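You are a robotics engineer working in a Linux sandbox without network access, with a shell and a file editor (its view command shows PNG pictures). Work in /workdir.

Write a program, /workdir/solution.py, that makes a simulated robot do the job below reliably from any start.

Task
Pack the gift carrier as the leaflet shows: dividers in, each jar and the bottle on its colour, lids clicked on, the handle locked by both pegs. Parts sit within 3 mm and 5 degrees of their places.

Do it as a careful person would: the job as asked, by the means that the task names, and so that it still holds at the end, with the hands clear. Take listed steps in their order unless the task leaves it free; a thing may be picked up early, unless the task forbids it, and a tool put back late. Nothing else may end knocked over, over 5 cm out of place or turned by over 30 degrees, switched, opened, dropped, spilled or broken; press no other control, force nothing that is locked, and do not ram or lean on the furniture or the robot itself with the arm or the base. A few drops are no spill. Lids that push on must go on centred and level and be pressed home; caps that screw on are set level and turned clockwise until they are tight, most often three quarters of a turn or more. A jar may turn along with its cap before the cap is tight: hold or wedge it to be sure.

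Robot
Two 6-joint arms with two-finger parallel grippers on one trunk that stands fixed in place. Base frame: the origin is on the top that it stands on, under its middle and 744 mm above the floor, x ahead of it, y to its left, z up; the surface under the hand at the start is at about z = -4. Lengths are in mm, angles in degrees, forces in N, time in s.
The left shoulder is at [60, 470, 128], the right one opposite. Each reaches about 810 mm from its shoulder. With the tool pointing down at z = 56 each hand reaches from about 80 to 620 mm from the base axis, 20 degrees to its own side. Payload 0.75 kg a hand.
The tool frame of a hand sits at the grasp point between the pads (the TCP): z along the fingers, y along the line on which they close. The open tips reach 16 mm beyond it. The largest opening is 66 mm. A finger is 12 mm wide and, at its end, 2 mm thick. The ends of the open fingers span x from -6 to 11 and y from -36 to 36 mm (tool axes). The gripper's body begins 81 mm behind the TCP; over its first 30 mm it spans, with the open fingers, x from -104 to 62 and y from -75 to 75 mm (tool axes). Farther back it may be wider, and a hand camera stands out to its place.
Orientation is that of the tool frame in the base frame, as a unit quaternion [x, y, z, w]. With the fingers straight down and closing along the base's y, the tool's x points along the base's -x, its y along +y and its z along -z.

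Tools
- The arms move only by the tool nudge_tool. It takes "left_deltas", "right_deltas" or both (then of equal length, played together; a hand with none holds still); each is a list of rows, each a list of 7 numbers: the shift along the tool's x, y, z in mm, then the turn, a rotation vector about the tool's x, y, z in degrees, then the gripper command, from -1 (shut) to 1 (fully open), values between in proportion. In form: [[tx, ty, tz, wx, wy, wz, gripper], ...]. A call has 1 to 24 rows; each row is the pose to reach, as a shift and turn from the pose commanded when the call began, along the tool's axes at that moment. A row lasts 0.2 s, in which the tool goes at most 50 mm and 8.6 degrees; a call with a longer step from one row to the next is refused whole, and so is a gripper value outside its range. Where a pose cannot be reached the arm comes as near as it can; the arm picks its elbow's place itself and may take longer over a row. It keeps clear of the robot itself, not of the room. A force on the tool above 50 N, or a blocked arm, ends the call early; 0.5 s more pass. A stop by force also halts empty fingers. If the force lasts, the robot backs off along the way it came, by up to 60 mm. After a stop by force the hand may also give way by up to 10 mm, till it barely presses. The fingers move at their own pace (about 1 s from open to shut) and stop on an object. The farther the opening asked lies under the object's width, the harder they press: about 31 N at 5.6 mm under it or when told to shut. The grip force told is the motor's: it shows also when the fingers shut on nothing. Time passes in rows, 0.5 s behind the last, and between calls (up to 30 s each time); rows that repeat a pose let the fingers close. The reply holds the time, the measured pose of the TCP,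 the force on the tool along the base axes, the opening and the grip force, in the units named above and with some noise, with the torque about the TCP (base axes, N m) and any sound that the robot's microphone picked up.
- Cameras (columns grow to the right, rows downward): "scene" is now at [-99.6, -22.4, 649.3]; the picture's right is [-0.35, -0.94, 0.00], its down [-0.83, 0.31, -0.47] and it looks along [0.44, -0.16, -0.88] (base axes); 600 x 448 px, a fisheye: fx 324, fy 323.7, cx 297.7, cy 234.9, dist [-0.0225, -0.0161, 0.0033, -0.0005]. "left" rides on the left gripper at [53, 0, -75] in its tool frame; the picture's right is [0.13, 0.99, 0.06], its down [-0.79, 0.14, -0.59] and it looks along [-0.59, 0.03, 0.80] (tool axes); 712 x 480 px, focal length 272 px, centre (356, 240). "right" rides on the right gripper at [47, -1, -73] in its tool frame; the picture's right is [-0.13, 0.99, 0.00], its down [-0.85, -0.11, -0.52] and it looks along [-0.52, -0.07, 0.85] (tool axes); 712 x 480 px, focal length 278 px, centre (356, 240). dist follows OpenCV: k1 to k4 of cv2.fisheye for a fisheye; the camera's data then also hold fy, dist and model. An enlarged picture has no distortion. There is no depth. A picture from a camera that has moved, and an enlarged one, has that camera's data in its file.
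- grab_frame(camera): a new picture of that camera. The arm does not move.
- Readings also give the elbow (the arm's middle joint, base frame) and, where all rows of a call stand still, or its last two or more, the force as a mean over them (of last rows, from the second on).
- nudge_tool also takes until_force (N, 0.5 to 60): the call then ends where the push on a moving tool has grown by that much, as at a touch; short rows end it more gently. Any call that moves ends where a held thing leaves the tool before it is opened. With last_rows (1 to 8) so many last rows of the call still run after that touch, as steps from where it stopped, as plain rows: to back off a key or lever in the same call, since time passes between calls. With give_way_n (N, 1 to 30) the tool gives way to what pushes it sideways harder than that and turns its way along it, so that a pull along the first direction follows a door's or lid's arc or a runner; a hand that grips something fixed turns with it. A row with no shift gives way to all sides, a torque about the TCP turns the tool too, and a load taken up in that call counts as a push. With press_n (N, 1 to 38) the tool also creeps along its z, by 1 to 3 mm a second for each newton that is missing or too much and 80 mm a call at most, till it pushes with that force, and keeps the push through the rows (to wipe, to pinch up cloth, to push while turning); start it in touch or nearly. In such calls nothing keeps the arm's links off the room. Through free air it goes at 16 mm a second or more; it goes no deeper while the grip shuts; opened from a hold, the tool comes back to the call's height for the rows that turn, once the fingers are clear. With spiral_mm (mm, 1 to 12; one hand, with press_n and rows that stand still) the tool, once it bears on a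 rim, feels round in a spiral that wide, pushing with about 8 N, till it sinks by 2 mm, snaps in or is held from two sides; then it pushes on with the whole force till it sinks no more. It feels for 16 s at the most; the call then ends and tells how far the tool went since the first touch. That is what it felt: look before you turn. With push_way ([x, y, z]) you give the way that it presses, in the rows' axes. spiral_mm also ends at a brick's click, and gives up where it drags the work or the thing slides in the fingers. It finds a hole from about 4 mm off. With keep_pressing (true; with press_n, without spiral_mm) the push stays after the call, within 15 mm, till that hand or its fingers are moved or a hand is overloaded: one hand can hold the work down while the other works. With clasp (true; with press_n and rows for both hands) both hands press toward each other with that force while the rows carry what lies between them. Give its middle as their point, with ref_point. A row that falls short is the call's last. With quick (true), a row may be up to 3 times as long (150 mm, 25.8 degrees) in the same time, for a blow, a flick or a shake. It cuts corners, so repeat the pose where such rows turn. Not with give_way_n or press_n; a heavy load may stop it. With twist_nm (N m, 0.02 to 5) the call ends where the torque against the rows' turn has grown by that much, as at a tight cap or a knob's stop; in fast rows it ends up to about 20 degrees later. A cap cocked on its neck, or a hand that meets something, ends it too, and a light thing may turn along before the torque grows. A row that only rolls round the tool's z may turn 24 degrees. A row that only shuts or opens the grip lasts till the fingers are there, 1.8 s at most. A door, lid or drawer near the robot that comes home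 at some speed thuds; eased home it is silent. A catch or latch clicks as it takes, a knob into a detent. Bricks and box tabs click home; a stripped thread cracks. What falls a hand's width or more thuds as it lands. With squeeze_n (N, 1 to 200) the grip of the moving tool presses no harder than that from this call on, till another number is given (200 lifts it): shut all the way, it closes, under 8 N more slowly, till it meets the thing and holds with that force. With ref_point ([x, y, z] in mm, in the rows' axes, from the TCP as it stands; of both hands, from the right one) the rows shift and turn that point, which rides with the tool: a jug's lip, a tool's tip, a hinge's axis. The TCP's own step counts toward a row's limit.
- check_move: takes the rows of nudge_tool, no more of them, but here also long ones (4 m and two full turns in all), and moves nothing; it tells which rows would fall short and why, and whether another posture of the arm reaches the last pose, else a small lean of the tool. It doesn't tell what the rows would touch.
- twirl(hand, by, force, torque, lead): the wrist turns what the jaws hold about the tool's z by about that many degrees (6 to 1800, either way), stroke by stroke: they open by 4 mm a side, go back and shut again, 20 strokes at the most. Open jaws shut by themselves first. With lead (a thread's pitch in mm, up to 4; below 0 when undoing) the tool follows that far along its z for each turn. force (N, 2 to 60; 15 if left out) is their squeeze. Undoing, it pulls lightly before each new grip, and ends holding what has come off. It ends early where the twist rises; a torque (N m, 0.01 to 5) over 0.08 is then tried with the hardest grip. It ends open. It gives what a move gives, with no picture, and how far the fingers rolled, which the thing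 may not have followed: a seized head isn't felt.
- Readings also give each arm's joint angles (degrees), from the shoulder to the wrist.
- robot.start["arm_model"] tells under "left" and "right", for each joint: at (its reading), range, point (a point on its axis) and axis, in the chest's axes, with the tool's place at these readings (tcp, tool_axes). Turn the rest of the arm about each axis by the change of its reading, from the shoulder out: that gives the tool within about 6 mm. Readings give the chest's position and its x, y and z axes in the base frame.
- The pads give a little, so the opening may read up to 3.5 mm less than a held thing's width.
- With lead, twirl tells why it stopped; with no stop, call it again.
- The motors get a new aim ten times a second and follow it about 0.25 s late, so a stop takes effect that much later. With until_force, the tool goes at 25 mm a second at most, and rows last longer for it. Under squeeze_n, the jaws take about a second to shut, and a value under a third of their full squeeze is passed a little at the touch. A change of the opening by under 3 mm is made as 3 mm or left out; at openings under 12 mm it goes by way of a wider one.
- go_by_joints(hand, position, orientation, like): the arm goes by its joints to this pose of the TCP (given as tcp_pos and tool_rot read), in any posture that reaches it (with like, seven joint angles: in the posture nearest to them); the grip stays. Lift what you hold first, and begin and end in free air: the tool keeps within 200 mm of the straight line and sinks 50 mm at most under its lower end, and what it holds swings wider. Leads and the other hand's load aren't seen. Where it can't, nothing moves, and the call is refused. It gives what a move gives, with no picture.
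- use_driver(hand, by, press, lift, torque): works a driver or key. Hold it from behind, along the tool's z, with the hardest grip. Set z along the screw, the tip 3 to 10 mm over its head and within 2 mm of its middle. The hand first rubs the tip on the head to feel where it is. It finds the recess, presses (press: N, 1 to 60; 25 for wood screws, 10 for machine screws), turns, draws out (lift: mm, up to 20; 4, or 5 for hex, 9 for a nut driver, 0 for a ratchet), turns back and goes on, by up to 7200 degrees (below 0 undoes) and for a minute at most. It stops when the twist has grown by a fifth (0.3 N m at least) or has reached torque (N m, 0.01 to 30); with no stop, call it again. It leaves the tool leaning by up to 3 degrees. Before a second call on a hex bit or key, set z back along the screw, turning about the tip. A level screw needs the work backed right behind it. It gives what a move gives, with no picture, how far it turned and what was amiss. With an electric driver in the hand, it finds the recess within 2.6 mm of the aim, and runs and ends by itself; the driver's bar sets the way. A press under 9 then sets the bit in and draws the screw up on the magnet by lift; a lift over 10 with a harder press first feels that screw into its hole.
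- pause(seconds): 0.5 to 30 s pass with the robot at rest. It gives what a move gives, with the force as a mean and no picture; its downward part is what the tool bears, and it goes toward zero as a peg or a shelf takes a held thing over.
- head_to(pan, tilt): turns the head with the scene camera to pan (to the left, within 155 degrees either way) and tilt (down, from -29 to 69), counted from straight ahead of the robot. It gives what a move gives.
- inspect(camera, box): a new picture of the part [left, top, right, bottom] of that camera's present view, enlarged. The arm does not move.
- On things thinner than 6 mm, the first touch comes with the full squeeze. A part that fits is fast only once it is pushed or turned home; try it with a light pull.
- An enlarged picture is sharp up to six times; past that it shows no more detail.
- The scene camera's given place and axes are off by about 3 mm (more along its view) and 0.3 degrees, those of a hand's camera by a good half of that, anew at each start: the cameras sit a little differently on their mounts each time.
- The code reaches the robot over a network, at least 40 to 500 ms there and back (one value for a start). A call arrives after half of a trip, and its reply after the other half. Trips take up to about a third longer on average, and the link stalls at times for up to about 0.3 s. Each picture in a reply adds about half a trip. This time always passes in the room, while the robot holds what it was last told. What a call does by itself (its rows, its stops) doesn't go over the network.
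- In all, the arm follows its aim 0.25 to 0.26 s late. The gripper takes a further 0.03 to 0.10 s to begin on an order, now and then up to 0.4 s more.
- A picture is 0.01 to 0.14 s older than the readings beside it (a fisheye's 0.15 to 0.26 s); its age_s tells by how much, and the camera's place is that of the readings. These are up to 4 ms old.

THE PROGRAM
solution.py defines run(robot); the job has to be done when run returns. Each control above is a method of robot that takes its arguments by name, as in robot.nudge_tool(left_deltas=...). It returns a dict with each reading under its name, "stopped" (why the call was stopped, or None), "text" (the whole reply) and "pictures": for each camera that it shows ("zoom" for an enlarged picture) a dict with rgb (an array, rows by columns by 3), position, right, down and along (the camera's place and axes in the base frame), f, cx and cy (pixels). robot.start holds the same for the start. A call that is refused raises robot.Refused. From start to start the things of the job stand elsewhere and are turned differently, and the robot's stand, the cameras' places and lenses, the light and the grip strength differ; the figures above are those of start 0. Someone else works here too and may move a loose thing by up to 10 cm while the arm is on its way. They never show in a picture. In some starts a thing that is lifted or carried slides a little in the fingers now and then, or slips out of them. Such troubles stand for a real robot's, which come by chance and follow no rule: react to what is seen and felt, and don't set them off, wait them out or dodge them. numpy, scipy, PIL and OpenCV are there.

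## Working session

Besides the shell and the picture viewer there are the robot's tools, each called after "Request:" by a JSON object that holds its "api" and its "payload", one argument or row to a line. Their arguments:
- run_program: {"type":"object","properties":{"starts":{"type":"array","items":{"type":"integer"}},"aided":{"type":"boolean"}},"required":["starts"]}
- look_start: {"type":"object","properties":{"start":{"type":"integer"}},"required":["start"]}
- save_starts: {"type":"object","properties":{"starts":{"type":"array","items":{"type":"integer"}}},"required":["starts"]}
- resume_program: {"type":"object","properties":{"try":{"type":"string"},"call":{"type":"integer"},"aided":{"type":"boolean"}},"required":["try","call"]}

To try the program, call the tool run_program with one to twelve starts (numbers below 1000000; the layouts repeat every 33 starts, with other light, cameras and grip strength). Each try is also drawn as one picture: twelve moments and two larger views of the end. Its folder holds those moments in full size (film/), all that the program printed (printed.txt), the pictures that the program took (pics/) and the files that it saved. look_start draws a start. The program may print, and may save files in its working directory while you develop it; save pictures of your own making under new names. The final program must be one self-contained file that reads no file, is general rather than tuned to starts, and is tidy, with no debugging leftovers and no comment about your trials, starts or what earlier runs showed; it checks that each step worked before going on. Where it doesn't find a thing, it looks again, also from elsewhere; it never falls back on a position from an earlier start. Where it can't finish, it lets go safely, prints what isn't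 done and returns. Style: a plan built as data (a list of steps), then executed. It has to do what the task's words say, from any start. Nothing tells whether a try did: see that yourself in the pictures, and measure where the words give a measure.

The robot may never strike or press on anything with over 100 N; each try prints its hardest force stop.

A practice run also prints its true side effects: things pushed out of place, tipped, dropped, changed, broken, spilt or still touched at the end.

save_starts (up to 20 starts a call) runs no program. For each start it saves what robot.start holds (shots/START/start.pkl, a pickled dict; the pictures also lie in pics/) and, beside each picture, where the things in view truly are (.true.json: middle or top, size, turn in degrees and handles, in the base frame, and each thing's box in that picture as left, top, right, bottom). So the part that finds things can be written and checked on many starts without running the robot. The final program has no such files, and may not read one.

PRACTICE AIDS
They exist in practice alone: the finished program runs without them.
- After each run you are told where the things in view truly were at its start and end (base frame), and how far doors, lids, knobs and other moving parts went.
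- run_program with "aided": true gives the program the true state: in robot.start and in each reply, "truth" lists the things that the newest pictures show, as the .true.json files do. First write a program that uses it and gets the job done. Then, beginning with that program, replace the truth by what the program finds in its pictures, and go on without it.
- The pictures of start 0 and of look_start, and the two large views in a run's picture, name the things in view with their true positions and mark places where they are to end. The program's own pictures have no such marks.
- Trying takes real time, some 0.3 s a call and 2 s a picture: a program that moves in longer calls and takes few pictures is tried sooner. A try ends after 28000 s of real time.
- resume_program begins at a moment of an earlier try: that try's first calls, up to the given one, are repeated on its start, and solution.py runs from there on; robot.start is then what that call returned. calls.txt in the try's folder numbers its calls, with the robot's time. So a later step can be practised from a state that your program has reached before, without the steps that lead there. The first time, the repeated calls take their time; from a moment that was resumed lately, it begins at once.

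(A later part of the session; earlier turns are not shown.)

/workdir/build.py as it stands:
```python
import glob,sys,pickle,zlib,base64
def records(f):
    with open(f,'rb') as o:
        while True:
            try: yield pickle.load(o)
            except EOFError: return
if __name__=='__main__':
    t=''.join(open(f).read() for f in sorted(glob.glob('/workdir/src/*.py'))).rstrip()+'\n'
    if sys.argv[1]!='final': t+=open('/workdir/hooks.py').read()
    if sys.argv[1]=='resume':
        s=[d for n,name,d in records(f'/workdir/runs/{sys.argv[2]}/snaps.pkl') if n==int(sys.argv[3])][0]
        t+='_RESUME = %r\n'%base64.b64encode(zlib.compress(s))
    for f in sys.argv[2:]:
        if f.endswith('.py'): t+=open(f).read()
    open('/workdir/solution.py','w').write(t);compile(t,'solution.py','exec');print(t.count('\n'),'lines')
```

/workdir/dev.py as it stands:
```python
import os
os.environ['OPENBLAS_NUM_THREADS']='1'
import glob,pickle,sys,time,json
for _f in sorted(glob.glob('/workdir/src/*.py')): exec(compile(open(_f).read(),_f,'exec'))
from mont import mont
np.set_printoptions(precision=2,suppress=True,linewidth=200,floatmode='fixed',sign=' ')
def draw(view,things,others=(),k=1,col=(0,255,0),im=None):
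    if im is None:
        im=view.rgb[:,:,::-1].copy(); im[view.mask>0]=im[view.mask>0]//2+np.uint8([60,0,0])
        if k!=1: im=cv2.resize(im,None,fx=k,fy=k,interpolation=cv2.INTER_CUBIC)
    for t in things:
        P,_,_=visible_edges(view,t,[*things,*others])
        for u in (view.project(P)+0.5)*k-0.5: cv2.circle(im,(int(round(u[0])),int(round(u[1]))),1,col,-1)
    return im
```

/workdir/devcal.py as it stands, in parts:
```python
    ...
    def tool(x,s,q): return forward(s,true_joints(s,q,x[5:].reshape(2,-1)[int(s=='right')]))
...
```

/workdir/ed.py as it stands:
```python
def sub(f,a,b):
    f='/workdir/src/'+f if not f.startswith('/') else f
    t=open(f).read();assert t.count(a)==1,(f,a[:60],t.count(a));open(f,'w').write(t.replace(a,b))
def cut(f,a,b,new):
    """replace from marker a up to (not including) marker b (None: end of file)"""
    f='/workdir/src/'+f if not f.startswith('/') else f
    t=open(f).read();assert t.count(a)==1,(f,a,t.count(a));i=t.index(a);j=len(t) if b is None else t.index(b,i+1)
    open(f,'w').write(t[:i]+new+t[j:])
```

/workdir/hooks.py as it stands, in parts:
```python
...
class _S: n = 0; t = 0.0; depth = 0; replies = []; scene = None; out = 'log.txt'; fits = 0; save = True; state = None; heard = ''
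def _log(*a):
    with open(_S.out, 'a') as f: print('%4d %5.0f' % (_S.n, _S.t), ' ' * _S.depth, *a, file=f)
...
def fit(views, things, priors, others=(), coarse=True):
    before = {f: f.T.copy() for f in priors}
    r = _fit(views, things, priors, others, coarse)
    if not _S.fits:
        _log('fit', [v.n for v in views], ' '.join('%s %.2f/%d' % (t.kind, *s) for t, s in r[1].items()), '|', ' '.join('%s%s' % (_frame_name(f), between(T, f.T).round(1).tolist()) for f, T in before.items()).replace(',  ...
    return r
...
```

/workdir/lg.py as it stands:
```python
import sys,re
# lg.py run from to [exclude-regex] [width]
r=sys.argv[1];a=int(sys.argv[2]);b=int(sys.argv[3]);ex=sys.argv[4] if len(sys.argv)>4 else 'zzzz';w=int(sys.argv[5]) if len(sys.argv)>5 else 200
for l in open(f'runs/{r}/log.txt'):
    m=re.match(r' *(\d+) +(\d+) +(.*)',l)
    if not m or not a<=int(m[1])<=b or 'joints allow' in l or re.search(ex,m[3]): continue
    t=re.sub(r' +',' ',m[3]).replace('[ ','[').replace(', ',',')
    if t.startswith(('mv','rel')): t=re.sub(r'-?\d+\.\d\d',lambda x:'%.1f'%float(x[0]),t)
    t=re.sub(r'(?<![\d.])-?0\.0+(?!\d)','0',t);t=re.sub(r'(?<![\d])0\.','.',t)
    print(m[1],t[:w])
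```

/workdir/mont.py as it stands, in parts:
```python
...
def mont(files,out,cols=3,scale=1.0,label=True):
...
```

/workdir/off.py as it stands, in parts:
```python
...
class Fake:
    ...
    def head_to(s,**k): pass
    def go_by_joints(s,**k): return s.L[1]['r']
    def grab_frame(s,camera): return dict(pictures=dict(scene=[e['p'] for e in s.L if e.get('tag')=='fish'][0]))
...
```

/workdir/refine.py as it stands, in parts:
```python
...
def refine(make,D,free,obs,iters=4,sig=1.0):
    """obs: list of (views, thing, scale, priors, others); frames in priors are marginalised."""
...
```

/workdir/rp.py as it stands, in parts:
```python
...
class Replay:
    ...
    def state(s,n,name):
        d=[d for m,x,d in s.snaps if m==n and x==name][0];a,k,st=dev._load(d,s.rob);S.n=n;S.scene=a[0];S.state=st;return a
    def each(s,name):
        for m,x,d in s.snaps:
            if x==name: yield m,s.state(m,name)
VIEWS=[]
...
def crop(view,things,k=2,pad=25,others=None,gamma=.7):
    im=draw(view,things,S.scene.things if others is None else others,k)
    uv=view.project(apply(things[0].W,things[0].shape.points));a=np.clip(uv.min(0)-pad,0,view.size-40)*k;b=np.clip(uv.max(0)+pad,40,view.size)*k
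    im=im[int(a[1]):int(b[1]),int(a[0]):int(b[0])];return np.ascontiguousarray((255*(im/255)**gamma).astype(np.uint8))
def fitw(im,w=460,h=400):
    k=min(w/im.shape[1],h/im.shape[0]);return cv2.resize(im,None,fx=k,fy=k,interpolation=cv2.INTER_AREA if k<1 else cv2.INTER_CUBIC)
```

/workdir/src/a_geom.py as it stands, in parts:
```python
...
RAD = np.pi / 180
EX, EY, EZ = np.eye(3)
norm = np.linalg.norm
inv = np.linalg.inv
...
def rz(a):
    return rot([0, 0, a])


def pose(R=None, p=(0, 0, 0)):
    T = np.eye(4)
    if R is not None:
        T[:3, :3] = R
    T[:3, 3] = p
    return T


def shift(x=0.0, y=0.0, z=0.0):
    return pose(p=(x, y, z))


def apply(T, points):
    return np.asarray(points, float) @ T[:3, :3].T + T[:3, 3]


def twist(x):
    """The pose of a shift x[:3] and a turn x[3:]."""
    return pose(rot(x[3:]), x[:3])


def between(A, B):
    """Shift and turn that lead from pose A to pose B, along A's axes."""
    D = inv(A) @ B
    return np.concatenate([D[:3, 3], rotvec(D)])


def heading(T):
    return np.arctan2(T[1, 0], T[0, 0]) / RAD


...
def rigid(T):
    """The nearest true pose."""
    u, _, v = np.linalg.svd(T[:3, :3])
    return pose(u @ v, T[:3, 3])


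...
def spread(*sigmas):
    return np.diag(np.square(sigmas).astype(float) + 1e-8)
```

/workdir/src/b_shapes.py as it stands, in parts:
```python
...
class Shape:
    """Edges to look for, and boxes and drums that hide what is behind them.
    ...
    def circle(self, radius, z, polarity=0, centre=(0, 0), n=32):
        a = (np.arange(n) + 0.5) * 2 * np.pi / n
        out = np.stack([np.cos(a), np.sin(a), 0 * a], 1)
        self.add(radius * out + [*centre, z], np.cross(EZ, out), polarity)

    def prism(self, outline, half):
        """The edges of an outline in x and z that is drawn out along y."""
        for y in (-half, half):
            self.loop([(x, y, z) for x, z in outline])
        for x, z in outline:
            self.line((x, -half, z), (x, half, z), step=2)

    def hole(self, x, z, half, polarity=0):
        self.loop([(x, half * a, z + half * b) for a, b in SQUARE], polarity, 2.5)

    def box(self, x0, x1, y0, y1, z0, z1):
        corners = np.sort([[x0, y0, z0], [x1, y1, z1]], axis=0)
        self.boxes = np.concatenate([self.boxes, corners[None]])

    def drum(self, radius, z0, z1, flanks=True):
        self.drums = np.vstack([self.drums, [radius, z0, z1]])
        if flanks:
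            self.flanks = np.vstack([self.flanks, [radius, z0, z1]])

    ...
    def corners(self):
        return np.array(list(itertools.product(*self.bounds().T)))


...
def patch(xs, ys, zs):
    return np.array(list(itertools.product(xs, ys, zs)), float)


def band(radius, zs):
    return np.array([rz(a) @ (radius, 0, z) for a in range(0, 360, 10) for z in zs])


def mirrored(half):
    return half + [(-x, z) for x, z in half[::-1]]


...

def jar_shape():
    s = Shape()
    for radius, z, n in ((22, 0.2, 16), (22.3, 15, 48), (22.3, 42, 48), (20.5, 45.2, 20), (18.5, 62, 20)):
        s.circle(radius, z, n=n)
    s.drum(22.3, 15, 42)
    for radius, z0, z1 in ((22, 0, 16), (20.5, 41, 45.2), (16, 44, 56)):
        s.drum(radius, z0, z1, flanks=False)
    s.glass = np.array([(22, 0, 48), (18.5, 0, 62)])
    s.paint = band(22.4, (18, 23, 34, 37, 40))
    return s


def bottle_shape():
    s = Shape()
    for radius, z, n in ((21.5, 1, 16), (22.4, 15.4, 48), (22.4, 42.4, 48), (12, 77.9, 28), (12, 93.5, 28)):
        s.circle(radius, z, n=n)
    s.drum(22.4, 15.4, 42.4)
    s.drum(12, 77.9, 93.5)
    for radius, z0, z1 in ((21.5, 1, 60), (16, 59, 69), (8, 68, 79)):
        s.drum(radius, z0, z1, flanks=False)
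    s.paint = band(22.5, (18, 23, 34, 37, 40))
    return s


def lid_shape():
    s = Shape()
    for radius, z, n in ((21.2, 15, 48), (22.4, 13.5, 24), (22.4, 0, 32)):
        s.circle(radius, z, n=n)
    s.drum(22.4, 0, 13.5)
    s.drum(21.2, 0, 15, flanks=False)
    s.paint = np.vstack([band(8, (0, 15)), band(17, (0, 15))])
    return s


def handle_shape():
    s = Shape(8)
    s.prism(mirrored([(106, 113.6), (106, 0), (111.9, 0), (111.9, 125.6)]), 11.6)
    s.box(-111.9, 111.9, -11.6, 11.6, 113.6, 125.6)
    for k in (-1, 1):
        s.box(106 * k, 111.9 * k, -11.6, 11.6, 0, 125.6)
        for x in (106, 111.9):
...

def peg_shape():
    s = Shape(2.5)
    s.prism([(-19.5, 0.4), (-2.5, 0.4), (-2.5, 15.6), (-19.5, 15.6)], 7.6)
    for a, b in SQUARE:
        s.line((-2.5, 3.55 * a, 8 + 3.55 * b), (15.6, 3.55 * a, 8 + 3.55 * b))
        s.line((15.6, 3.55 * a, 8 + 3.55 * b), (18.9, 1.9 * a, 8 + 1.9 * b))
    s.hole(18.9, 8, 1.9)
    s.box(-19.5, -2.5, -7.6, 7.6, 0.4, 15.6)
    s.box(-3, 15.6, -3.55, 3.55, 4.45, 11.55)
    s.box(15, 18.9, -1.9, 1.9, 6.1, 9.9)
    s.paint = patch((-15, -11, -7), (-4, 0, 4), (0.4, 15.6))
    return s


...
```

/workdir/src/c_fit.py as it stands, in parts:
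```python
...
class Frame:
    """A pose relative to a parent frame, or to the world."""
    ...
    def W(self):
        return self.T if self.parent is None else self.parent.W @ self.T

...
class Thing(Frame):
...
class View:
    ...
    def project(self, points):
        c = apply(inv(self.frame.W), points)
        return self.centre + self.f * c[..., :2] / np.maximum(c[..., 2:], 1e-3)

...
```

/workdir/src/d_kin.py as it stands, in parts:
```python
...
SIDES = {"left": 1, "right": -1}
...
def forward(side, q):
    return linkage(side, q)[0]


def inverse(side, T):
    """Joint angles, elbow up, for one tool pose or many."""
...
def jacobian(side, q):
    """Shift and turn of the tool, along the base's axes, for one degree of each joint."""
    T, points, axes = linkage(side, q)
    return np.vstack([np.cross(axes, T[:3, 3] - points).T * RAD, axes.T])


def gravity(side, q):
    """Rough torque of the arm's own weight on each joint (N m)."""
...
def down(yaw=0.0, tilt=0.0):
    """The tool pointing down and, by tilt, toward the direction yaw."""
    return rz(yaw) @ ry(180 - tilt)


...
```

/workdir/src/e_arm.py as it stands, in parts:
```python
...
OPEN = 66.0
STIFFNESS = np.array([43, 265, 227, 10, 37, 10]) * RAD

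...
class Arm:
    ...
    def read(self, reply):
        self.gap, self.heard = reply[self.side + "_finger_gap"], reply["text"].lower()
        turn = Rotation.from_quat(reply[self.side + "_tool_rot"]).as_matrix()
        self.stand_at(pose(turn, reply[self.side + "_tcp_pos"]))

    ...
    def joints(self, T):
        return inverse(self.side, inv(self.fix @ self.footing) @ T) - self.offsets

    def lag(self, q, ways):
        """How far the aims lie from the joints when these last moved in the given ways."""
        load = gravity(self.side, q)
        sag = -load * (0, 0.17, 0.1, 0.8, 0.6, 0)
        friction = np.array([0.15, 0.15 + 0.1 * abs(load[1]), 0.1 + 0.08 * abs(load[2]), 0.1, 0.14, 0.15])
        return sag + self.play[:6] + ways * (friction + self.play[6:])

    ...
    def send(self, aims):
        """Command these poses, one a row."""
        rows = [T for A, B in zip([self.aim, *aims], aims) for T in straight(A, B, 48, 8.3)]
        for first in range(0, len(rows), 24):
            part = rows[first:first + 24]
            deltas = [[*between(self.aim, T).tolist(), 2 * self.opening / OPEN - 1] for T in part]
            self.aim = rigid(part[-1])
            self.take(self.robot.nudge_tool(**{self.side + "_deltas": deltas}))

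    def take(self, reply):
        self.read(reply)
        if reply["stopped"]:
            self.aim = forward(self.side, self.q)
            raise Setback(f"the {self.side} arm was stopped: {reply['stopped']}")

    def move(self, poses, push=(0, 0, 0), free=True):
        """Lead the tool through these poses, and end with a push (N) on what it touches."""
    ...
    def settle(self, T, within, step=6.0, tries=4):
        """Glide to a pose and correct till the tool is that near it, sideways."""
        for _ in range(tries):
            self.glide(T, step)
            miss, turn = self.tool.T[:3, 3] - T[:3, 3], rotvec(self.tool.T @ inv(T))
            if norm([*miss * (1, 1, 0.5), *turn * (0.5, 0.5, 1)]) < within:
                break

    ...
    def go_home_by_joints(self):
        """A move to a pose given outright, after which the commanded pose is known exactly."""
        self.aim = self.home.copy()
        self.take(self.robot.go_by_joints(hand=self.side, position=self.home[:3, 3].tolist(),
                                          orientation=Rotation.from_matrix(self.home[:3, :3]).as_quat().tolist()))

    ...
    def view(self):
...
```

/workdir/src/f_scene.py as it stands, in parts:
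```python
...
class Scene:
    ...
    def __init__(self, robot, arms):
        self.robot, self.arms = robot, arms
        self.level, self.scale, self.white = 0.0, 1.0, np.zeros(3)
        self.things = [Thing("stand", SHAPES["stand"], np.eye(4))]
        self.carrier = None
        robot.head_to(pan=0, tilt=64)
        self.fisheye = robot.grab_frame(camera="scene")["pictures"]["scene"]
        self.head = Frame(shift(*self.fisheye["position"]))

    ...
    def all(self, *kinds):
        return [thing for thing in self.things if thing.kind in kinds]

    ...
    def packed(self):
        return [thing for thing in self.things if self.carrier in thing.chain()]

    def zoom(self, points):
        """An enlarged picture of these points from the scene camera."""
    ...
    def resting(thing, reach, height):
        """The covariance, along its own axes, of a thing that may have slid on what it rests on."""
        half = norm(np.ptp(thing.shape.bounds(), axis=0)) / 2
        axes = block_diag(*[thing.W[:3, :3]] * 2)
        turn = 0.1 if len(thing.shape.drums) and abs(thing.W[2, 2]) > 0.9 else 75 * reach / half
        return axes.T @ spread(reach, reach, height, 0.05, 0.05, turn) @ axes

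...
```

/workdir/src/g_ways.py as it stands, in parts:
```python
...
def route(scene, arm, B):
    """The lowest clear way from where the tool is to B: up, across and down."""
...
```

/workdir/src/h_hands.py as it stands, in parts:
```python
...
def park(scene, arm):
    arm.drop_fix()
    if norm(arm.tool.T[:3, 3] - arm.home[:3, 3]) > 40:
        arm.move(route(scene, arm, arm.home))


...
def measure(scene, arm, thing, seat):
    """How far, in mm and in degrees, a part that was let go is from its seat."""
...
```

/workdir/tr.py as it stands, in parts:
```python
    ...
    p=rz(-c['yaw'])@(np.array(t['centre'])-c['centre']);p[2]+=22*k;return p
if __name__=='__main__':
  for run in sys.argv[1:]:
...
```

```bash
cd /workdir && cat > t24.py <<'E'
from rp import *
ims=[]
for run in('012_start4','012_start9'):
  R=Replay(run)
  for n,a in list(R.each('measure'))[-2:]:
    a=R.state(n,'measure');dev.measure(*a);t=a[2];v=VIEWS[-2];v.mask[:]=0
    uv=v.project(t.W[:3,3]+8*EZ).astype(int);im=v.rgb[max(uv[1]-80,0):uv[1]+80,max(uv[0]-80,0):uv[0]+80,::-1];ims.append(fitw((255*(im/255)**.7).astype(np.uint8),340,340))
    v=VIEWS[-1];o=a[0].all('peg');o=[p for p in o if p is not t and p.parent] or [t]
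    uv=v.project(o[0].W[:3,3]+8*EZ).astype(int);im=v.rgb[max(uv[1]-60,0):uv[1]+60,max(uv[0]-60,0):uv[0]+60,::-1];ims.append(fitw((255*(im/255)**.7).astype(np.uint8),340,340))
mont(ims,'tmp/m.png',4)
E
python3 t24.py && for s in 1 3 9; do python3 lg.py 012_start$s 400 500 '^>|^fit|fingers' 110 | grep -B3 -A1 "push" | grep -v MEAS| tail -11; done
```

```text
406 mv 5 [295.2 -40.2 34.2] miss [.4 .2 -.6] [-.1 -.4 0] gap 14.8
408 rel [-15.0 -1.1 -1.3 -.2 1.6 .1] pads [-.5 .1 1.0 .4 3.0 0] fix [-.7 -.1 .5 0 0 0]
409 mv 5 [295.6 -25.4 34.0] miss [.2 -1.0 -.7] [-.1 0 .2] gap 14.8
410 mv 2 [295.6 -24.4 34.0] miss [-3.1 1.7 .1] [.5 .9 -.8] gap 14.8 push [.2 4.0 0]
411 mv 2 [292.6 -22.7 34.1] miss [-.6 .4 -.4] [0 -.2 0] gap 14.8
--
446 mv 5 [307.8 249.0 31.4] miss [.6 .6 -.5] [-.1 -.2 0] gap 14.8
448 rel [-15.6 .9 -.5 .3 0 .2] pads [-.3 -.3 .1 -.3 -.3 0] fix [.1 .5 .6 0 0 0]
449 mv 6 [306.9 234.1 31.6] miss [.9 -.2 -1.2] [.2 -.1 -.2] gap 14.8
450 mv 2 [306.8 233.1 31.6] miss [-2.5 -4.6 -.1] [-.7 .9 .9] gap 14.8 push [-.2 -4.0 0]
451 mv 2 [304.3 228.5 31.4] miss [-.3 -.4 -.1] [0 0 -.2] gap 14.8
422 mv 5 [194.7 -80.7 37.9] miss [1.1 -.5 -.3] [-.3 0 -.1] gap 13.4
424 rel [-14.1 -1.1 -1.5 .1 2.3 -.2] pads [-.3 -.1 .5 .5 3.7 .3] fix [-.7 .6 .1 0 0 0]
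425 mv 5 [196.6 -67.8 38.2] miss [1.3 -1.1 -.9] [-.2 .2 -.2] gap 13.4
426 mv 2 [196.8 -66.9 38.2] miss [1.4 .5 -.2] [.4 0 -.7] gap 13.8 push [.6 4.0 0]
427 mv 2 [198.1 -66.3 38.0] miss [.5 -.5 .1] [0 -.1 -.3] gap 13.4
--
449 mv 5 [237.0 185.9 37.4] miss [-.5 .5 -.5] [0 .1 -.1] gap 13.4
451 rel [-13.8 -.2 -1.0 .1 .2 -.1] pads [-.9 0 .8 -.1 .1 -.4] fix [-.6 -.5 -.2 0 0 0]
452 mv 5 [234.7 172.5 37.7] miss [-.6 .2 -.5] [.3 .1 0] gap 13.4
453 mv 2 [234.5 171.5 37.7] miss [-4.3 -3.9 .7] [-.7 1.0 .3] gap 13.4 push [-.6 -4.0 0]
454 mv 2 [230.2 167.6 38.3] miss [0 0 0] [0 0 0] gap 13.4
446 mv 5 [282.8 -115.0 34.2] miss [-.3 -2.3 -1.1] [-.2 .1 -.3] gap 14.9
448 rel [-18.2 .5 -1.9 .3 2.2 -.3] pads [-.1 -.7 -.7 .7 3.8 -.2] fix [-.7 0 0 0 0 0]
449 mv 6 [281.6 -100.0 34.2] miss [.7 -2.9 -1.1] [-.3 .3 -.3] gap 14.9
450 mv 2 [281.5 -99.0 34.2] miss [-3.1 1.3 -1.1] [.3 .8 -.8] gap 14.9 push [-.3 4.0 0]
451 mv 2 [278.4 -97.7 33.1] miss [-.9 .2 -.2] [.1 .1 .1] gap 14.9
--
473 mv 5 [259.2 179.6 33.4] miss [.4 .2 0] [-.2 -.1 -.1] gap 14.9
475 rel [-14.8 .6 0 .6 -.4 .2] pads [-1.6 -.1 1.3 .4 -.6 0] fix [-.1 .6 .1 0 0 -.1]
476 mv 5 [260.6 164.9 33.6] miss [.6 .5 0] [0 -.2 -.1] gap 14.9
477 mv 2 [260.6 163.9 33.6] miss [-1.0 -2.5 .8] [-.6 .1 .5] gap 14.9 push [.3 -4.0 0]
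478 mv 2 [259.6 161.4 34.4] miss [0 -.2 -.1] [0 -.1 -.3] gap 14.9
```

View /workdir/tmp/m.png

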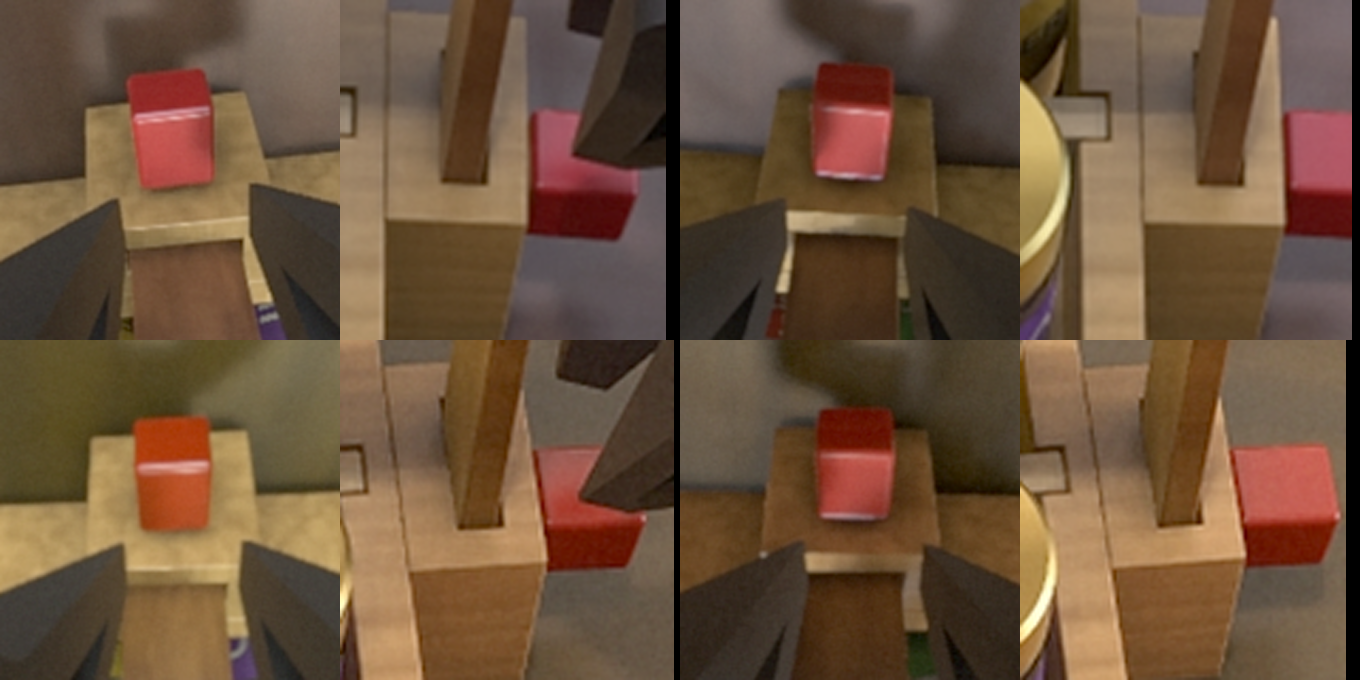

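```bash
cd /workdir && cat > t26.py <<'E'
from rp import *
np.set_printoptions(precision=1)
for run in sys.argv[1:]:
  R=Replay(run)
  for n,a in R.each('let_go'):
    arm=a[1]
    if arm.held.kind!='lid': continue
    r=R.R[n][2];s=arm.side;J=jacobian(s,arm.q);F=np.array(r[s+'_force']);M=np.array(r[s+'_moment'])
    tau=-(J[:3].T@F/RAD/1000+J[3:].T@M);d=inverse(s,arm.aim)-arm.q-arm.lag(arm.q,0)
    q0=np.delete(R.R[n-1][2][s+'_joint angles'],2)
    print(q0.round(),'dq',arm.q-q0,'F',F,'tau',tau,'kd',d*STIFFNESS)
E
python3 t26.py 012_start4 012_start9 | sed 's/  */ /g; s/\.0\b//g'
```

```text
[65 29 77 -1 76 5] dq [-0.2 -0.2 0.7 0.4 -0.9 -0.4] F [-0.3 0.4 32.4] tau [-0.2 15.6 9.2 0.1 -0.1 -0] kd [ 0 18.3 8.9 0 -0 0]
[66 29 77 -0 73 19] dq [-131.3 -0.2 0.6 0.8 -0.5 -38.1] F [ 2.4 -6.1 37.5] tau [ 0.1 18.4 12.6 0.1 1.2 0] kd [ 0 18.8 9.5 0 0.3 -0]
[ 62 37 66 0 100 1] dq [-124 -0.5 1 -0.8 -2.8 -1.2] F [-4.8 9.4 34.8] tau [-0.1 14.7 4.6 0 -4.8 0] kd [-0.1 18.2 5.8 0 -1.4 0]
[ 49 36 68 22 82 74] dq [ 3.5 -0.9 0.3 -11.1 -1.8 0.3] F [-8.7 6.7 36.3] tau [-5.3 18.2 10.2 -4 -0.5 -0.1] kd [-2.8 22.4 9.4 -0.7 0.1 -0.1]
[56 25 83 -0 71 9] dq [-111.6 0.1 0.2 0.3 -0.1 -18.3] F [ 3.3 -4.5 36.6] tau [-0 17.4 12 -0.1 1.1 -0.1] kd [ 0 17.6 10.5 -0 0.1 -0]
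[69 28 80 -4 69 6] dq [-0.6 0.9 1.3 1.9 -0.1 0.2] F [ 2.1 1.3 22.9] tau [ 0.7 11.3 7.2 0.6 0.6 -0] kd [ 0.2 13.5 6.7 0.1 0.3 -0]
[ 67 29 78 1 73 25] dq [-133.1 -0.3 0.7 -1.4 -0.7 -49.9] F [ 1.7 -0.5 32.1] tau [-0.7 15.6 9.6 -0.2 0.3 0] kd [-0.3 19.2 10.7 -0 0.2 -0]
[76 35 71 -9 49 15] dq [-0.9 -0.1 1.4 4.1 2.2 -0.8] F [ 4.5 8.2 27.5] tau [ 1.1 16.8 12.7 0.8 4 0.1] kd [ 0.5 21.7 9.5 0.1 1.4 0.1]
[63 34 70 -4 74 -1] dq [-0.6 0.4 0.4 1.8 -0.1 -0] F [ 3.5 1.1 31.3] tau [ 1.3 16.3 10.1 1.1 0.8 -0] kd [ 0.6 18.4 10.3 0.1 0.2 0]
[ 65 41 61 10 56 146] dq [ 1 0.7 1 -4.2 2.4 0.7] F [ 0.9 9.8 25.1] tau [-1.7 16 11.6 -1.5 3.6 -0.2] kd [-0.7 19.4 9.3 -0.3 1.1 -0.1]
```

```bash
cd /workdir && cat > t27.py <<'E'
from rp import *
def series(run):
    R=Replay(run);aim={}
    for n in sorted(R.R):
        name,k,r=R.R[n]
        if name=='go_by_joints': aim[k['hand']]=pose(Rotation.from_quat(k['orientation']).as_matrix(),k['position'])
        if name=='nudge_tool':
            s=[x for x in SIDES if x+'_deltas' in k][0];aim[s]=rigid(aim[s]@twist(np.array(k[s+'_deltas'][-1][:6])))
            T=pose(Rotation.from_quat(r[s+'_tool_rot']).as_matrix(),r[s+'_tcp_pos']);q=inverse(s,T);J=jacobian(s,q)
            yield n,s,q,inverse(s,aim[s])-q,-(J[:3].T@r[s+'_force']/RAD/1000+J[3:].T@r[s+'_moment']),gravity(s,q)
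if __name__=='__main__':
  ims=[];D=[list(series(r)) for r in sys.argv[1:]]
  for j in range(6):
    im=np.full((330,420,3),255,np.uint8);X=np.array([[e[4][j],e[5][j],1,e[3][j],i] for i,d in enumerate(D) for e in d])
    c=np.linalg.lstsq(X[:,:3],X[:,3],rcond=None)[0];y=X[:,3]-c[1]*X[:,1];print(j,'kp',1/c[0]/RAD,c,np.std(X[:,:3]@c-X[:,3]))
    a,b=abs(X[:,0]).max(),abs(y).max()
    for x,v,i in zip(X[:,0],y,X[:,4]): cv2.circle(im,(int(210+200*x/a),int(165-160*v/b)),2,[(255,0,0),(0,0,255),(0,150,0),(0,0,0)][int(i)],-1)
    cv2.putText(im,'j%d tau %.1f d %.1f'%(j,a,b),(5,15),0,.5,(0,0,0));ims.append(im)
  mont(ims,'tmp/m.png',3)
E
python3 t27.py 012_start4 012_start9 012_start1 012_start3
```

```text
0 kp 196.0624612288955 [ 0.29  0.00  0.02] 0.184659664440013
1 kp 242.11010193075515 [ 0.24 -0.12 -0.05] 0.5406852656839178
2 kp 264.55709007087626 [ 0.22 -0.17  0.20] 0.3298401719868013
3 kp 79.58647378130087 [ 0.72 -0.78  0.01] 0.2276494850321688
4 kp 440.98415392444554 [ 0.13 -0.23 -0.06] 0.310783190521825
5 kp 174.578684922051 [ 0.33  0.00  0.00] 0.2674389435444274
```

View /workdir/tmp/m.png

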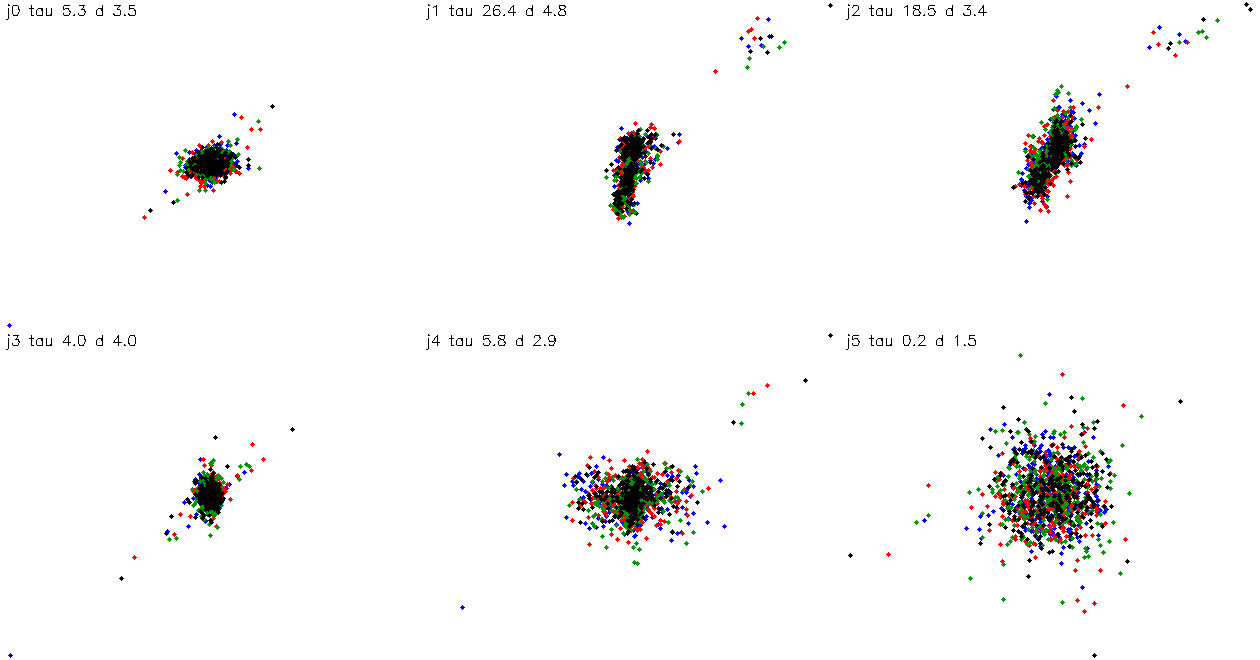

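```bash
cd /workdir && cat refine.py; cat > t28.py <<'E'
# collect frozen samples (views, thing, others) per kind from runs
from rp import *
import copy
def freeze(v): v=copy.copy(v);v.frame=Frame(v.frame.W.copy());return v
def still(t):
    o=Thing(t.kind,t.shape,t.W.copy());return o
def samples(runs,kinds,names=('locate','watch','measure')):
    for run in runs:
        R=Replay(run)
        for name in names:
            for n,a in R.each(name):
                t=a[1].held if name=='watch' else a[2]
                if t.kind not in kinds: continue
                try: getattr(dev,name)(*a)
                except (Setback,Diverged): continue
                yield run,n,name,[freeze(v) for v in VIEWS[-1 if name=='locate' else -2:]],t,a
if __name__=='__main__':
    ims=[]
    for run,n,name,V,t,a in samples(sys.argv[3:],sys.argv[1].split(','),sys.argv[2].split(',')):
        for v in V: ims.append(fitw(crop(v,[t],3,12),350,330))
    mont(ims[:12],'tmp/m.png',4)
E
python3 t28.py bottle,handle locate,measure 012_start4 012_start9
```

```text
from dev import *
def refine(make,D,free,obs,iters=4,sig=1.0):
    """obs: list of (views, thing, scale, priors, others); frames in priors are marginalised."""
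    D=dict(D)
    for it in range(iters):
        H=np.eye(len(free))*0.05;g=np.zeros(len(free));sh=[];rs=[]
        S0=make(**D);Sd=[make(**{**D,n:D[n]+1e-4}) for n in free]
        for views,thing,k,priors,others in obs:
            thing.shape=S0.scaled(k)
            if priors:
                c,q=fit(views,[thing],priors,others,coarse=False);sh.append(q[thing][0])
            A=[];b=[];w=[]
            for v in views:
                p=Probes(v,[thing],[thing,*others],list(priors))
                if len(p.uv)<3: continue
                eye=apply(inv(thing.W),v.frame.W[:3,3])
                allp=thing.shape.edges(eye)[0];alluv=v.project(apply(thing.W,allp))
                idx=np.argmin(((p.uv[:,None]-alluv[None])**2).sum(2),1)
                Jp=[]
                for S in Sd:
                    pp=S.scaled(k).edges(eye)[0]
                    Jp.append(((v.project(apply(thing.W,pp[idx]))-p.uv)*p.normal).sum(1)/1e-4 if len(pp)==len(allp) else 0*idx)
                st,off=p.scan(7);slack=np.hypot(1,0.2*p.per_mm)
                like=st*np.exp(-0.5*(off/(sig*slack[:,None]))**2);tot=like.sum(1)+1e-9
                A.append(np.hstack([np.array(Jp).T,p.J]));b.append((like*off).sum(1)/tot);w.append(tot/(tot+0.12)/slack**2)
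            if not A: continue
            A=np.vstack(A);b=np.concatenate(b);w=np.concatenate(w);n=len(free);rs.append(np.sqrt((w*b*b).sum()/w.sum()))
            F=A.T@(A*w[:,None]);f=A.T@(w*b)
            if priors:
                K=F[:n,n:]@inv(F[n:,n:]+inv(block_diag(*priors.values())))
                H+=F[:n,:n]-K@F[n:,:n];g+=f[:n]-K@f[n:]
            else: H+=F;g+=f
        x=np.linalg.solve(H,g)
        for n,d in zip(free,x): D[n]+=d
    print(' '.join('%s=%.2f(%.2f)'%(n,D[n],s) for n,s in zip(free,np.sqrt(np.diag(inv(H))))),'share %.2f rms %.2f'%(np.mean(sh) if sh else 0,np.mean(rs)))
    return D
def darkmask(v):
    g=cv2.GaussianBlur(v.rgb,(0,0),2).astype(float)
    v.mask=cv2.dilate(cv2.morphologyEx(((g.max(2)<70)&(g[...,0]<g[...,2]+14)).astype(np.uint8),cv2.MORPH_OPEN,np.ones((7,7))),np.ones((11,11)))
```

View /workdir/tmp/m.png

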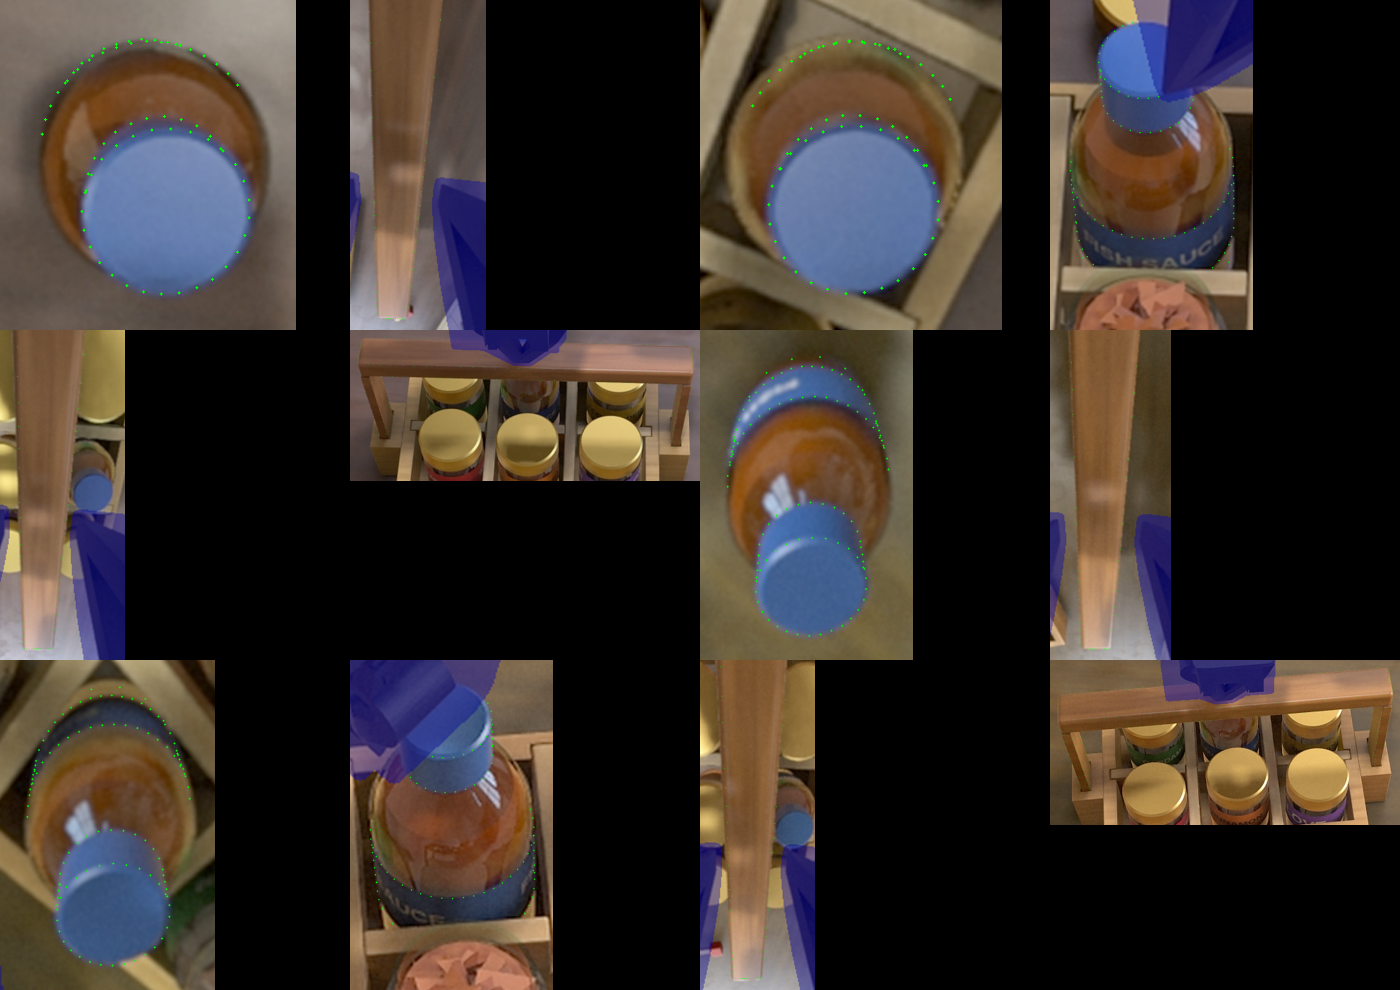

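```bash
cd /workdir && cat > t29.py <<'E'
from t28 import *
from refine import refine
RUNS=['012_start4','012_start9','012_start1','012_start3']
def collect(kind,seatz):
    obs=[]
    for run,n,name,V,t,a in samples(RUNS,[kind]):
        sc=a[0];k=sc.scale;o=still(t);others=[still(x) for x in sc.things if x is not t and norm(x.W[:2,3]-t.W[:2,3])<200]
        if name=='locate':
            arm=a[1];fx=inv(arm.fix);V[0].frame.T=fx@V[0].frame.T;o.T=pose(rz(heading(o.T)),[*(fx@o.T)[:2,3],sc.level]);P=spread(2,2,.8,.1,.1,1)
        elif name=='measure' and seatz is not None: o.T=pose(rz(heading(o.T)),[*o.T[:2,3],sc.carrier.W[2,3]+seatz*k]);P=spread(2,2,.15,.1,.1,1)
        else: P=spread(2,2,2,1,1,1)
        fit(V,[o],{o:P},others);obs.append((V,o,k,{o:P},others))
    return obs
def jar(R=22.3,z0=17,z1=44,Rb=22,zb=.2,Rs=20.5,zs=47,Rt=18.5,zt=62,Rf=22.3):
    s=Shape()
    for r,z,n in((Rb,zb,16),(R,z0,48),(R,z1,48),(Rs,zs,20),(Rt,zt,20)): s.circle(r,z,n=n)
    s.drum(R,z0,z1)
    for r,a,b in((Rb,0,z0+1),(Rs,41,zs),(16,44,56)): s.drum(r,a,b,False)
    return s
def bottle(R=22.4,z0=15.4,z1=42.4,Rb=21.5,Rs=21.8,zs=58,Rc=12,c0=77.9,c1=93.5):
    s=Shape()
    for r,z,n in((Rb,1,16),(R,z0,48),(R,z1,48),(Rs,zs,24),(Rc,c0,28),(Rc,c1,28)): s.circle(r,z,n=n)
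    s.drum(R,z0,z1);s.drum(Rc,c0,c1)
    for r,a,b in((Rb,1,20),(Rs,40,zs),(16,59,69),(8,68,79)): s.drum(r,a,b,False)
    return s
def lid(Rt=21.2,zt=15,R=22.4,z1=13.5,z0=0):
    s=Shape()
    for r,z,n in((Rt,zt,48),(R,z1,24),(R,z0,32)): s.circle(r,z,n=n)
    s.drum(R,z0,z1);s.drum(Rt,z0,zt,False);return s
def handle(a=106,b=111.9,u=113.6,t=125.6,w=11.6,h=20.3,z=0):
    s=Shape(8);s.prism(mirrored([(a,u),(a,z),(b,z),(b,t)]),w);s.box(-b,b,-w,w,u,t)
    for k in(-1,1):
        s.box(a*k,b*k,-w,w,z,t)
        for x in(a,b): s.hole(x*k,h,4.2)
    return s
if __name__=='__main__':
  for kind in sys.argv[1:]:
    f=globals()[kind];D=dict(zip(f.__code__.co_varnames,f.__defaults__));obs=collect(kind,dict(jar=10,bottle=10,lid=61.5,handle=8)[kind])
    print(kind,len(obs));D=refine(f,D,list(D),obs,4,1.5);D=refine(f,D,list(D),obs,4)
    print(' z',np.round([o[1].T[2,3] for o in obs][:12],1))
    mont([fitw(crop(v,[o[1]],3,12,o[4]),350,330) for o in obs[::max(1,len(obs)//7)] for v in o[0]][:12],f'tmp/m_{kind}.png',4)
E
python3 t29.py jar handle > tmp/o1.txt 2>&1 & python3 t29.py bottle lid > tmp/o2.txt 2>&1; wait; cat tmp/o1.txt tmp/o2.txt
```

```text
jar 80
R=22.35(0.01) z0=17.20(0.07) z1=43.90(0.06) Rb=21.94(0.03) zb=1.09(0.13) Rs=20.61(0.02) zs=46.94(0.07) Rt=18.51(0.02) zt=61.56(0.06) Rf=22.30(4.47) share 0.73 rms 0.63
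R=22.40(0.01) z0=17.42(0.07) z1=43.86(0.06) Rb=22.13(0.03) zb=1.59(0.13) Rs=20.50(0.02) zs=46.80(0.07) Rt=18.77(0.02) zt=61.48(0.06) Rf=22.30(4.47) share 0.74 rms 0.57
 z [-3.70 -4.30 -3.90 -3.00 -3.90 45.70 32.50 47.80 30.20 44.20 33.00 46.10]
handle 16
a=106.00(4.47) b=111.60(0.02) u=112.30(0.11) t=124.78(0.10) w=11.22(0.02) h=20.23(0.30) z=-0.36(0.28) share 0.75 rms 0.74
a=106.00(4.47) b=111.72(0.02) u=111.74(0.11) t=124.66(0.10) w=11.01(0.02) h=20.51(0.30) z=-0.06(0.28) share 0.77 rms 0.61
 z [-0.70 49.90 32.30  2.10 -2.50 46.40 32.40  1.00 -2.20 44.40 28.90  0.40]
bottle 16
R=22.37(0.03) z0=17.18(0.15) z1=43.51(0.13) Rb=21.83(0.07) Rs=21.55(0.04) zs=57.54(0.14) Rc=11.82(0.02) c0=77.15(0.13) c1=93.43(0.12) share 0.78 rms 0.64
R=22.40(0.03) z0=17.19(0.15) z1=43.49(0.13) Rb=22.08(0.06) Rs=21.60(0.04) zs=57.22(0.14) Rc=11.84(0.02) c0=77.12(0.13) c1=93.10(0.12) share 0.79 rms 0.58
 z [-5.10 46.40 33.70  4.80 -8.00 44.80 30.60  2.70 -7.50 44.90 28.50  2.00]
lid 80
Rt=21.30(0.01) zt=15.56(0.06) R=22.18(0.02) z1=13.33(0.07) z0=-0.01(0.07) share 0.80 rms 0.58
Rt=21.20(0.01) zt=15.67(0.06) R=22.21(0.02) z1=13.32(0.07) z0=0.28(0.07) share 0.81 rms 0.51
 z [-4.90 -4.80 -3.90 -4.00 -5.20 79.80 63.50 79.60 61.90 77.50 60.90 77.50]
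```

```bash
cd /workdir && python3 - <<'E'
from t28 import *
ims=[]
for run,n,name,V,t,a in samples(['012_start4','012_start9'],['handle'],['watch']):
    if len(ims)%2==0 or 1: ims.append(fitw(crop(V[1],[t],3,25),700,460))
mont(ims,'tmp/m.png',2)
E
```

```text
(no output)
```

View /workdir/tmp/m.png

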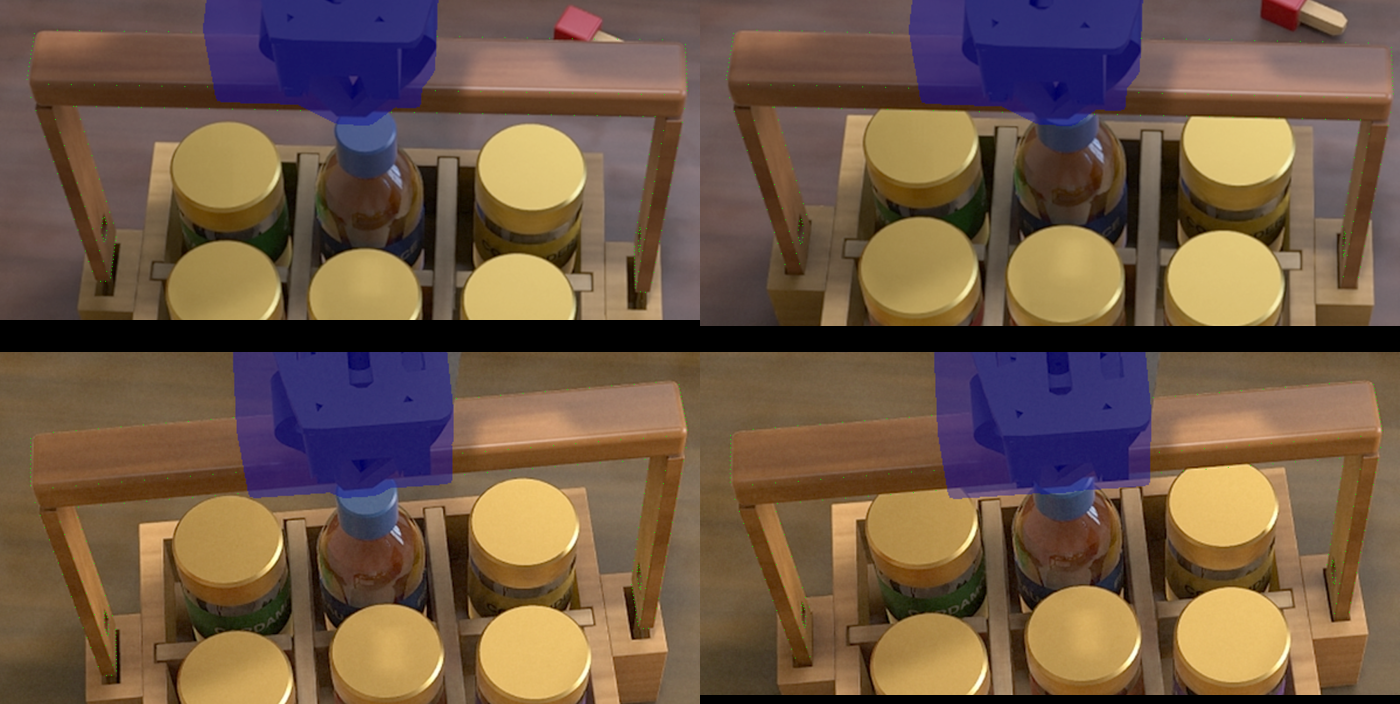

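```bash
cd /workdir && python3 - <<'E'
from ed import *
cut('b_shapes.py','def jar_shape','def peg_shape','''def jar_shape():
    s = Shape()
    for radius, z, n in ((22, 1.1, 16), (22.4, 17.2, 48), (22.4, 43.9, 48), (20.6, 46.9, 20), (18.6, 61.5, 20)):
        s.circle(radius, z, n=n)
    s.drum(22.4, 17.2, 43.9)
    for radius, z0, z1 in ((22, 0.5, 18), (20.6, 41, 46.9), (16, 44, 56)):
        s.drum(radius, z0, z1, flanks=False)
    s.glass = np.array([(22, 0, 48), (18.5, 0, 62)])
    s.paint = band(22.5, (20, 25, 36, 39, 42))
    return s


def bottle_shape():
    s = Shape()
    for radius, z, n in ((22, 1.1, 16), (22.4, 17.2, 48), (22.4, 43.6, 48), (21.6, 57.4, 24),
                         (11.85, 77.1, 28), (11.85, 93.3, 28)):
        s.circle(radius, z, n=n)
    s.drum(22.4, 17.2, 43.6)
    s.drum(11.85, 77.1, 93.3)
    for radius, z0, z1 in ((22, 0.5, 18), (21.6, 40, 57.4), (16, 56, 68), (8, 67, 79)):
        s.drum(radius, z0, z1, flanks=False)
    s.paint = band(22.5, (20, 25, 36, 39, 42))
    return s


def lid_shape():
    s = Shape()
    for radius, z, n in ((21.2, 15.5, 48), (22.3, 13.3, 24), (22.3, 0.1, 32)):
        s.circle(radius, z, n=n)
    s.drum(22.3, 0.1, 13.3)
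    s.drum(21.2, 0.1, 15.5, flanks=False)
    s.paint = np.vstack([band(8, (0, 15.5)), band(17, (0, 15.5))])
    return s


def handle_shape():
    s = Shape(8)
    s.prism(mirrored([(111.5, 112.6), (111.5, 125.4)]), 11.4)
    s.box(-111.5, 111.5, -11.4, 11.4, 112.6, 125.4)
    for k in (-1, 1):
        s.prism([(106 * k, 112), (106 * k, 0), (111.9 * k, 0), (111.9 * k, 112)], 11.9)
        s.box(106 * k, 111.9 * k, -11.9, 11.9, 0, 113.5)
        for x in (106, 111.9):
            s.hole(x * k, 20.5, 4.2)
    s.paint = patch(range(-100, 110, 20), (-11.4, 11.4), [120])
    return s


''')
sub('e_arm.py','[43, 265, 227, 10, 37, 10]','[85, 265, 240, 57, 110, 25]')
E
cat > exp/x_peg.py <<'E'
def execute(scene, plan, done):
    _S.scene=scene;k=scene.scale
    for a in scene.arms: park(scene,a)
    def shot():
        v=scene.zoom(np.vstack([apply(t.W, t.shape.corners()) for t in scene.packed()]));fit([v],[scene.carrier],{scene.carrier:scene.resting(scene.carrier,5,.05)},scene.things)
    shot()
    def at(a,x):
        s=np.sign((inv(scene.carrier.W)@a.home)[0,3])
        return scene.carrier.W@pose(rz(90+90*s))@pose(down(0,45),(-x,0,28.5*k))@shift(-3,0,-16),scene.carrier.W[:3,0]*-s
    for a in scene.arms:
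        a.opening=0;a.move(route(scene,a,at(a,160*k)[0]));a.settle(at(a,143*k)[0],.8)
    for a in scene.arms: a.view()
    for F in (0,5,10,18,26,34,0):
        rows={}
        for a in scene.arms:
            T,d=at(a,139*k);q=a.joints(T);ex=1e-3*jacobian(a.side,q)[:3].T@(F*d)/RAD/STIFFNESS
            B=forward(a.side,q+a.lag(q,0*q)+ex);w=between(a.aim,B);rows[a.side+'_deltas']=[[*(w*s).tolist(),-1] for s in(.2,.4,.6,.8,1,1,1)];a.aim=B
        r=scene.robot.nudge_tool(**rows)
        for a in scene.arms: a.take(r)
        shot()
        _log('F',F,[(apply(inv(scene.carrier.W)@a.tool.T,[3,0,16]),r[a.side+'_force']) for a in scene.arms])
E
python3 build.py resume 012_start4 474 exp/x_peg.py
```

```text
1726 lines
```

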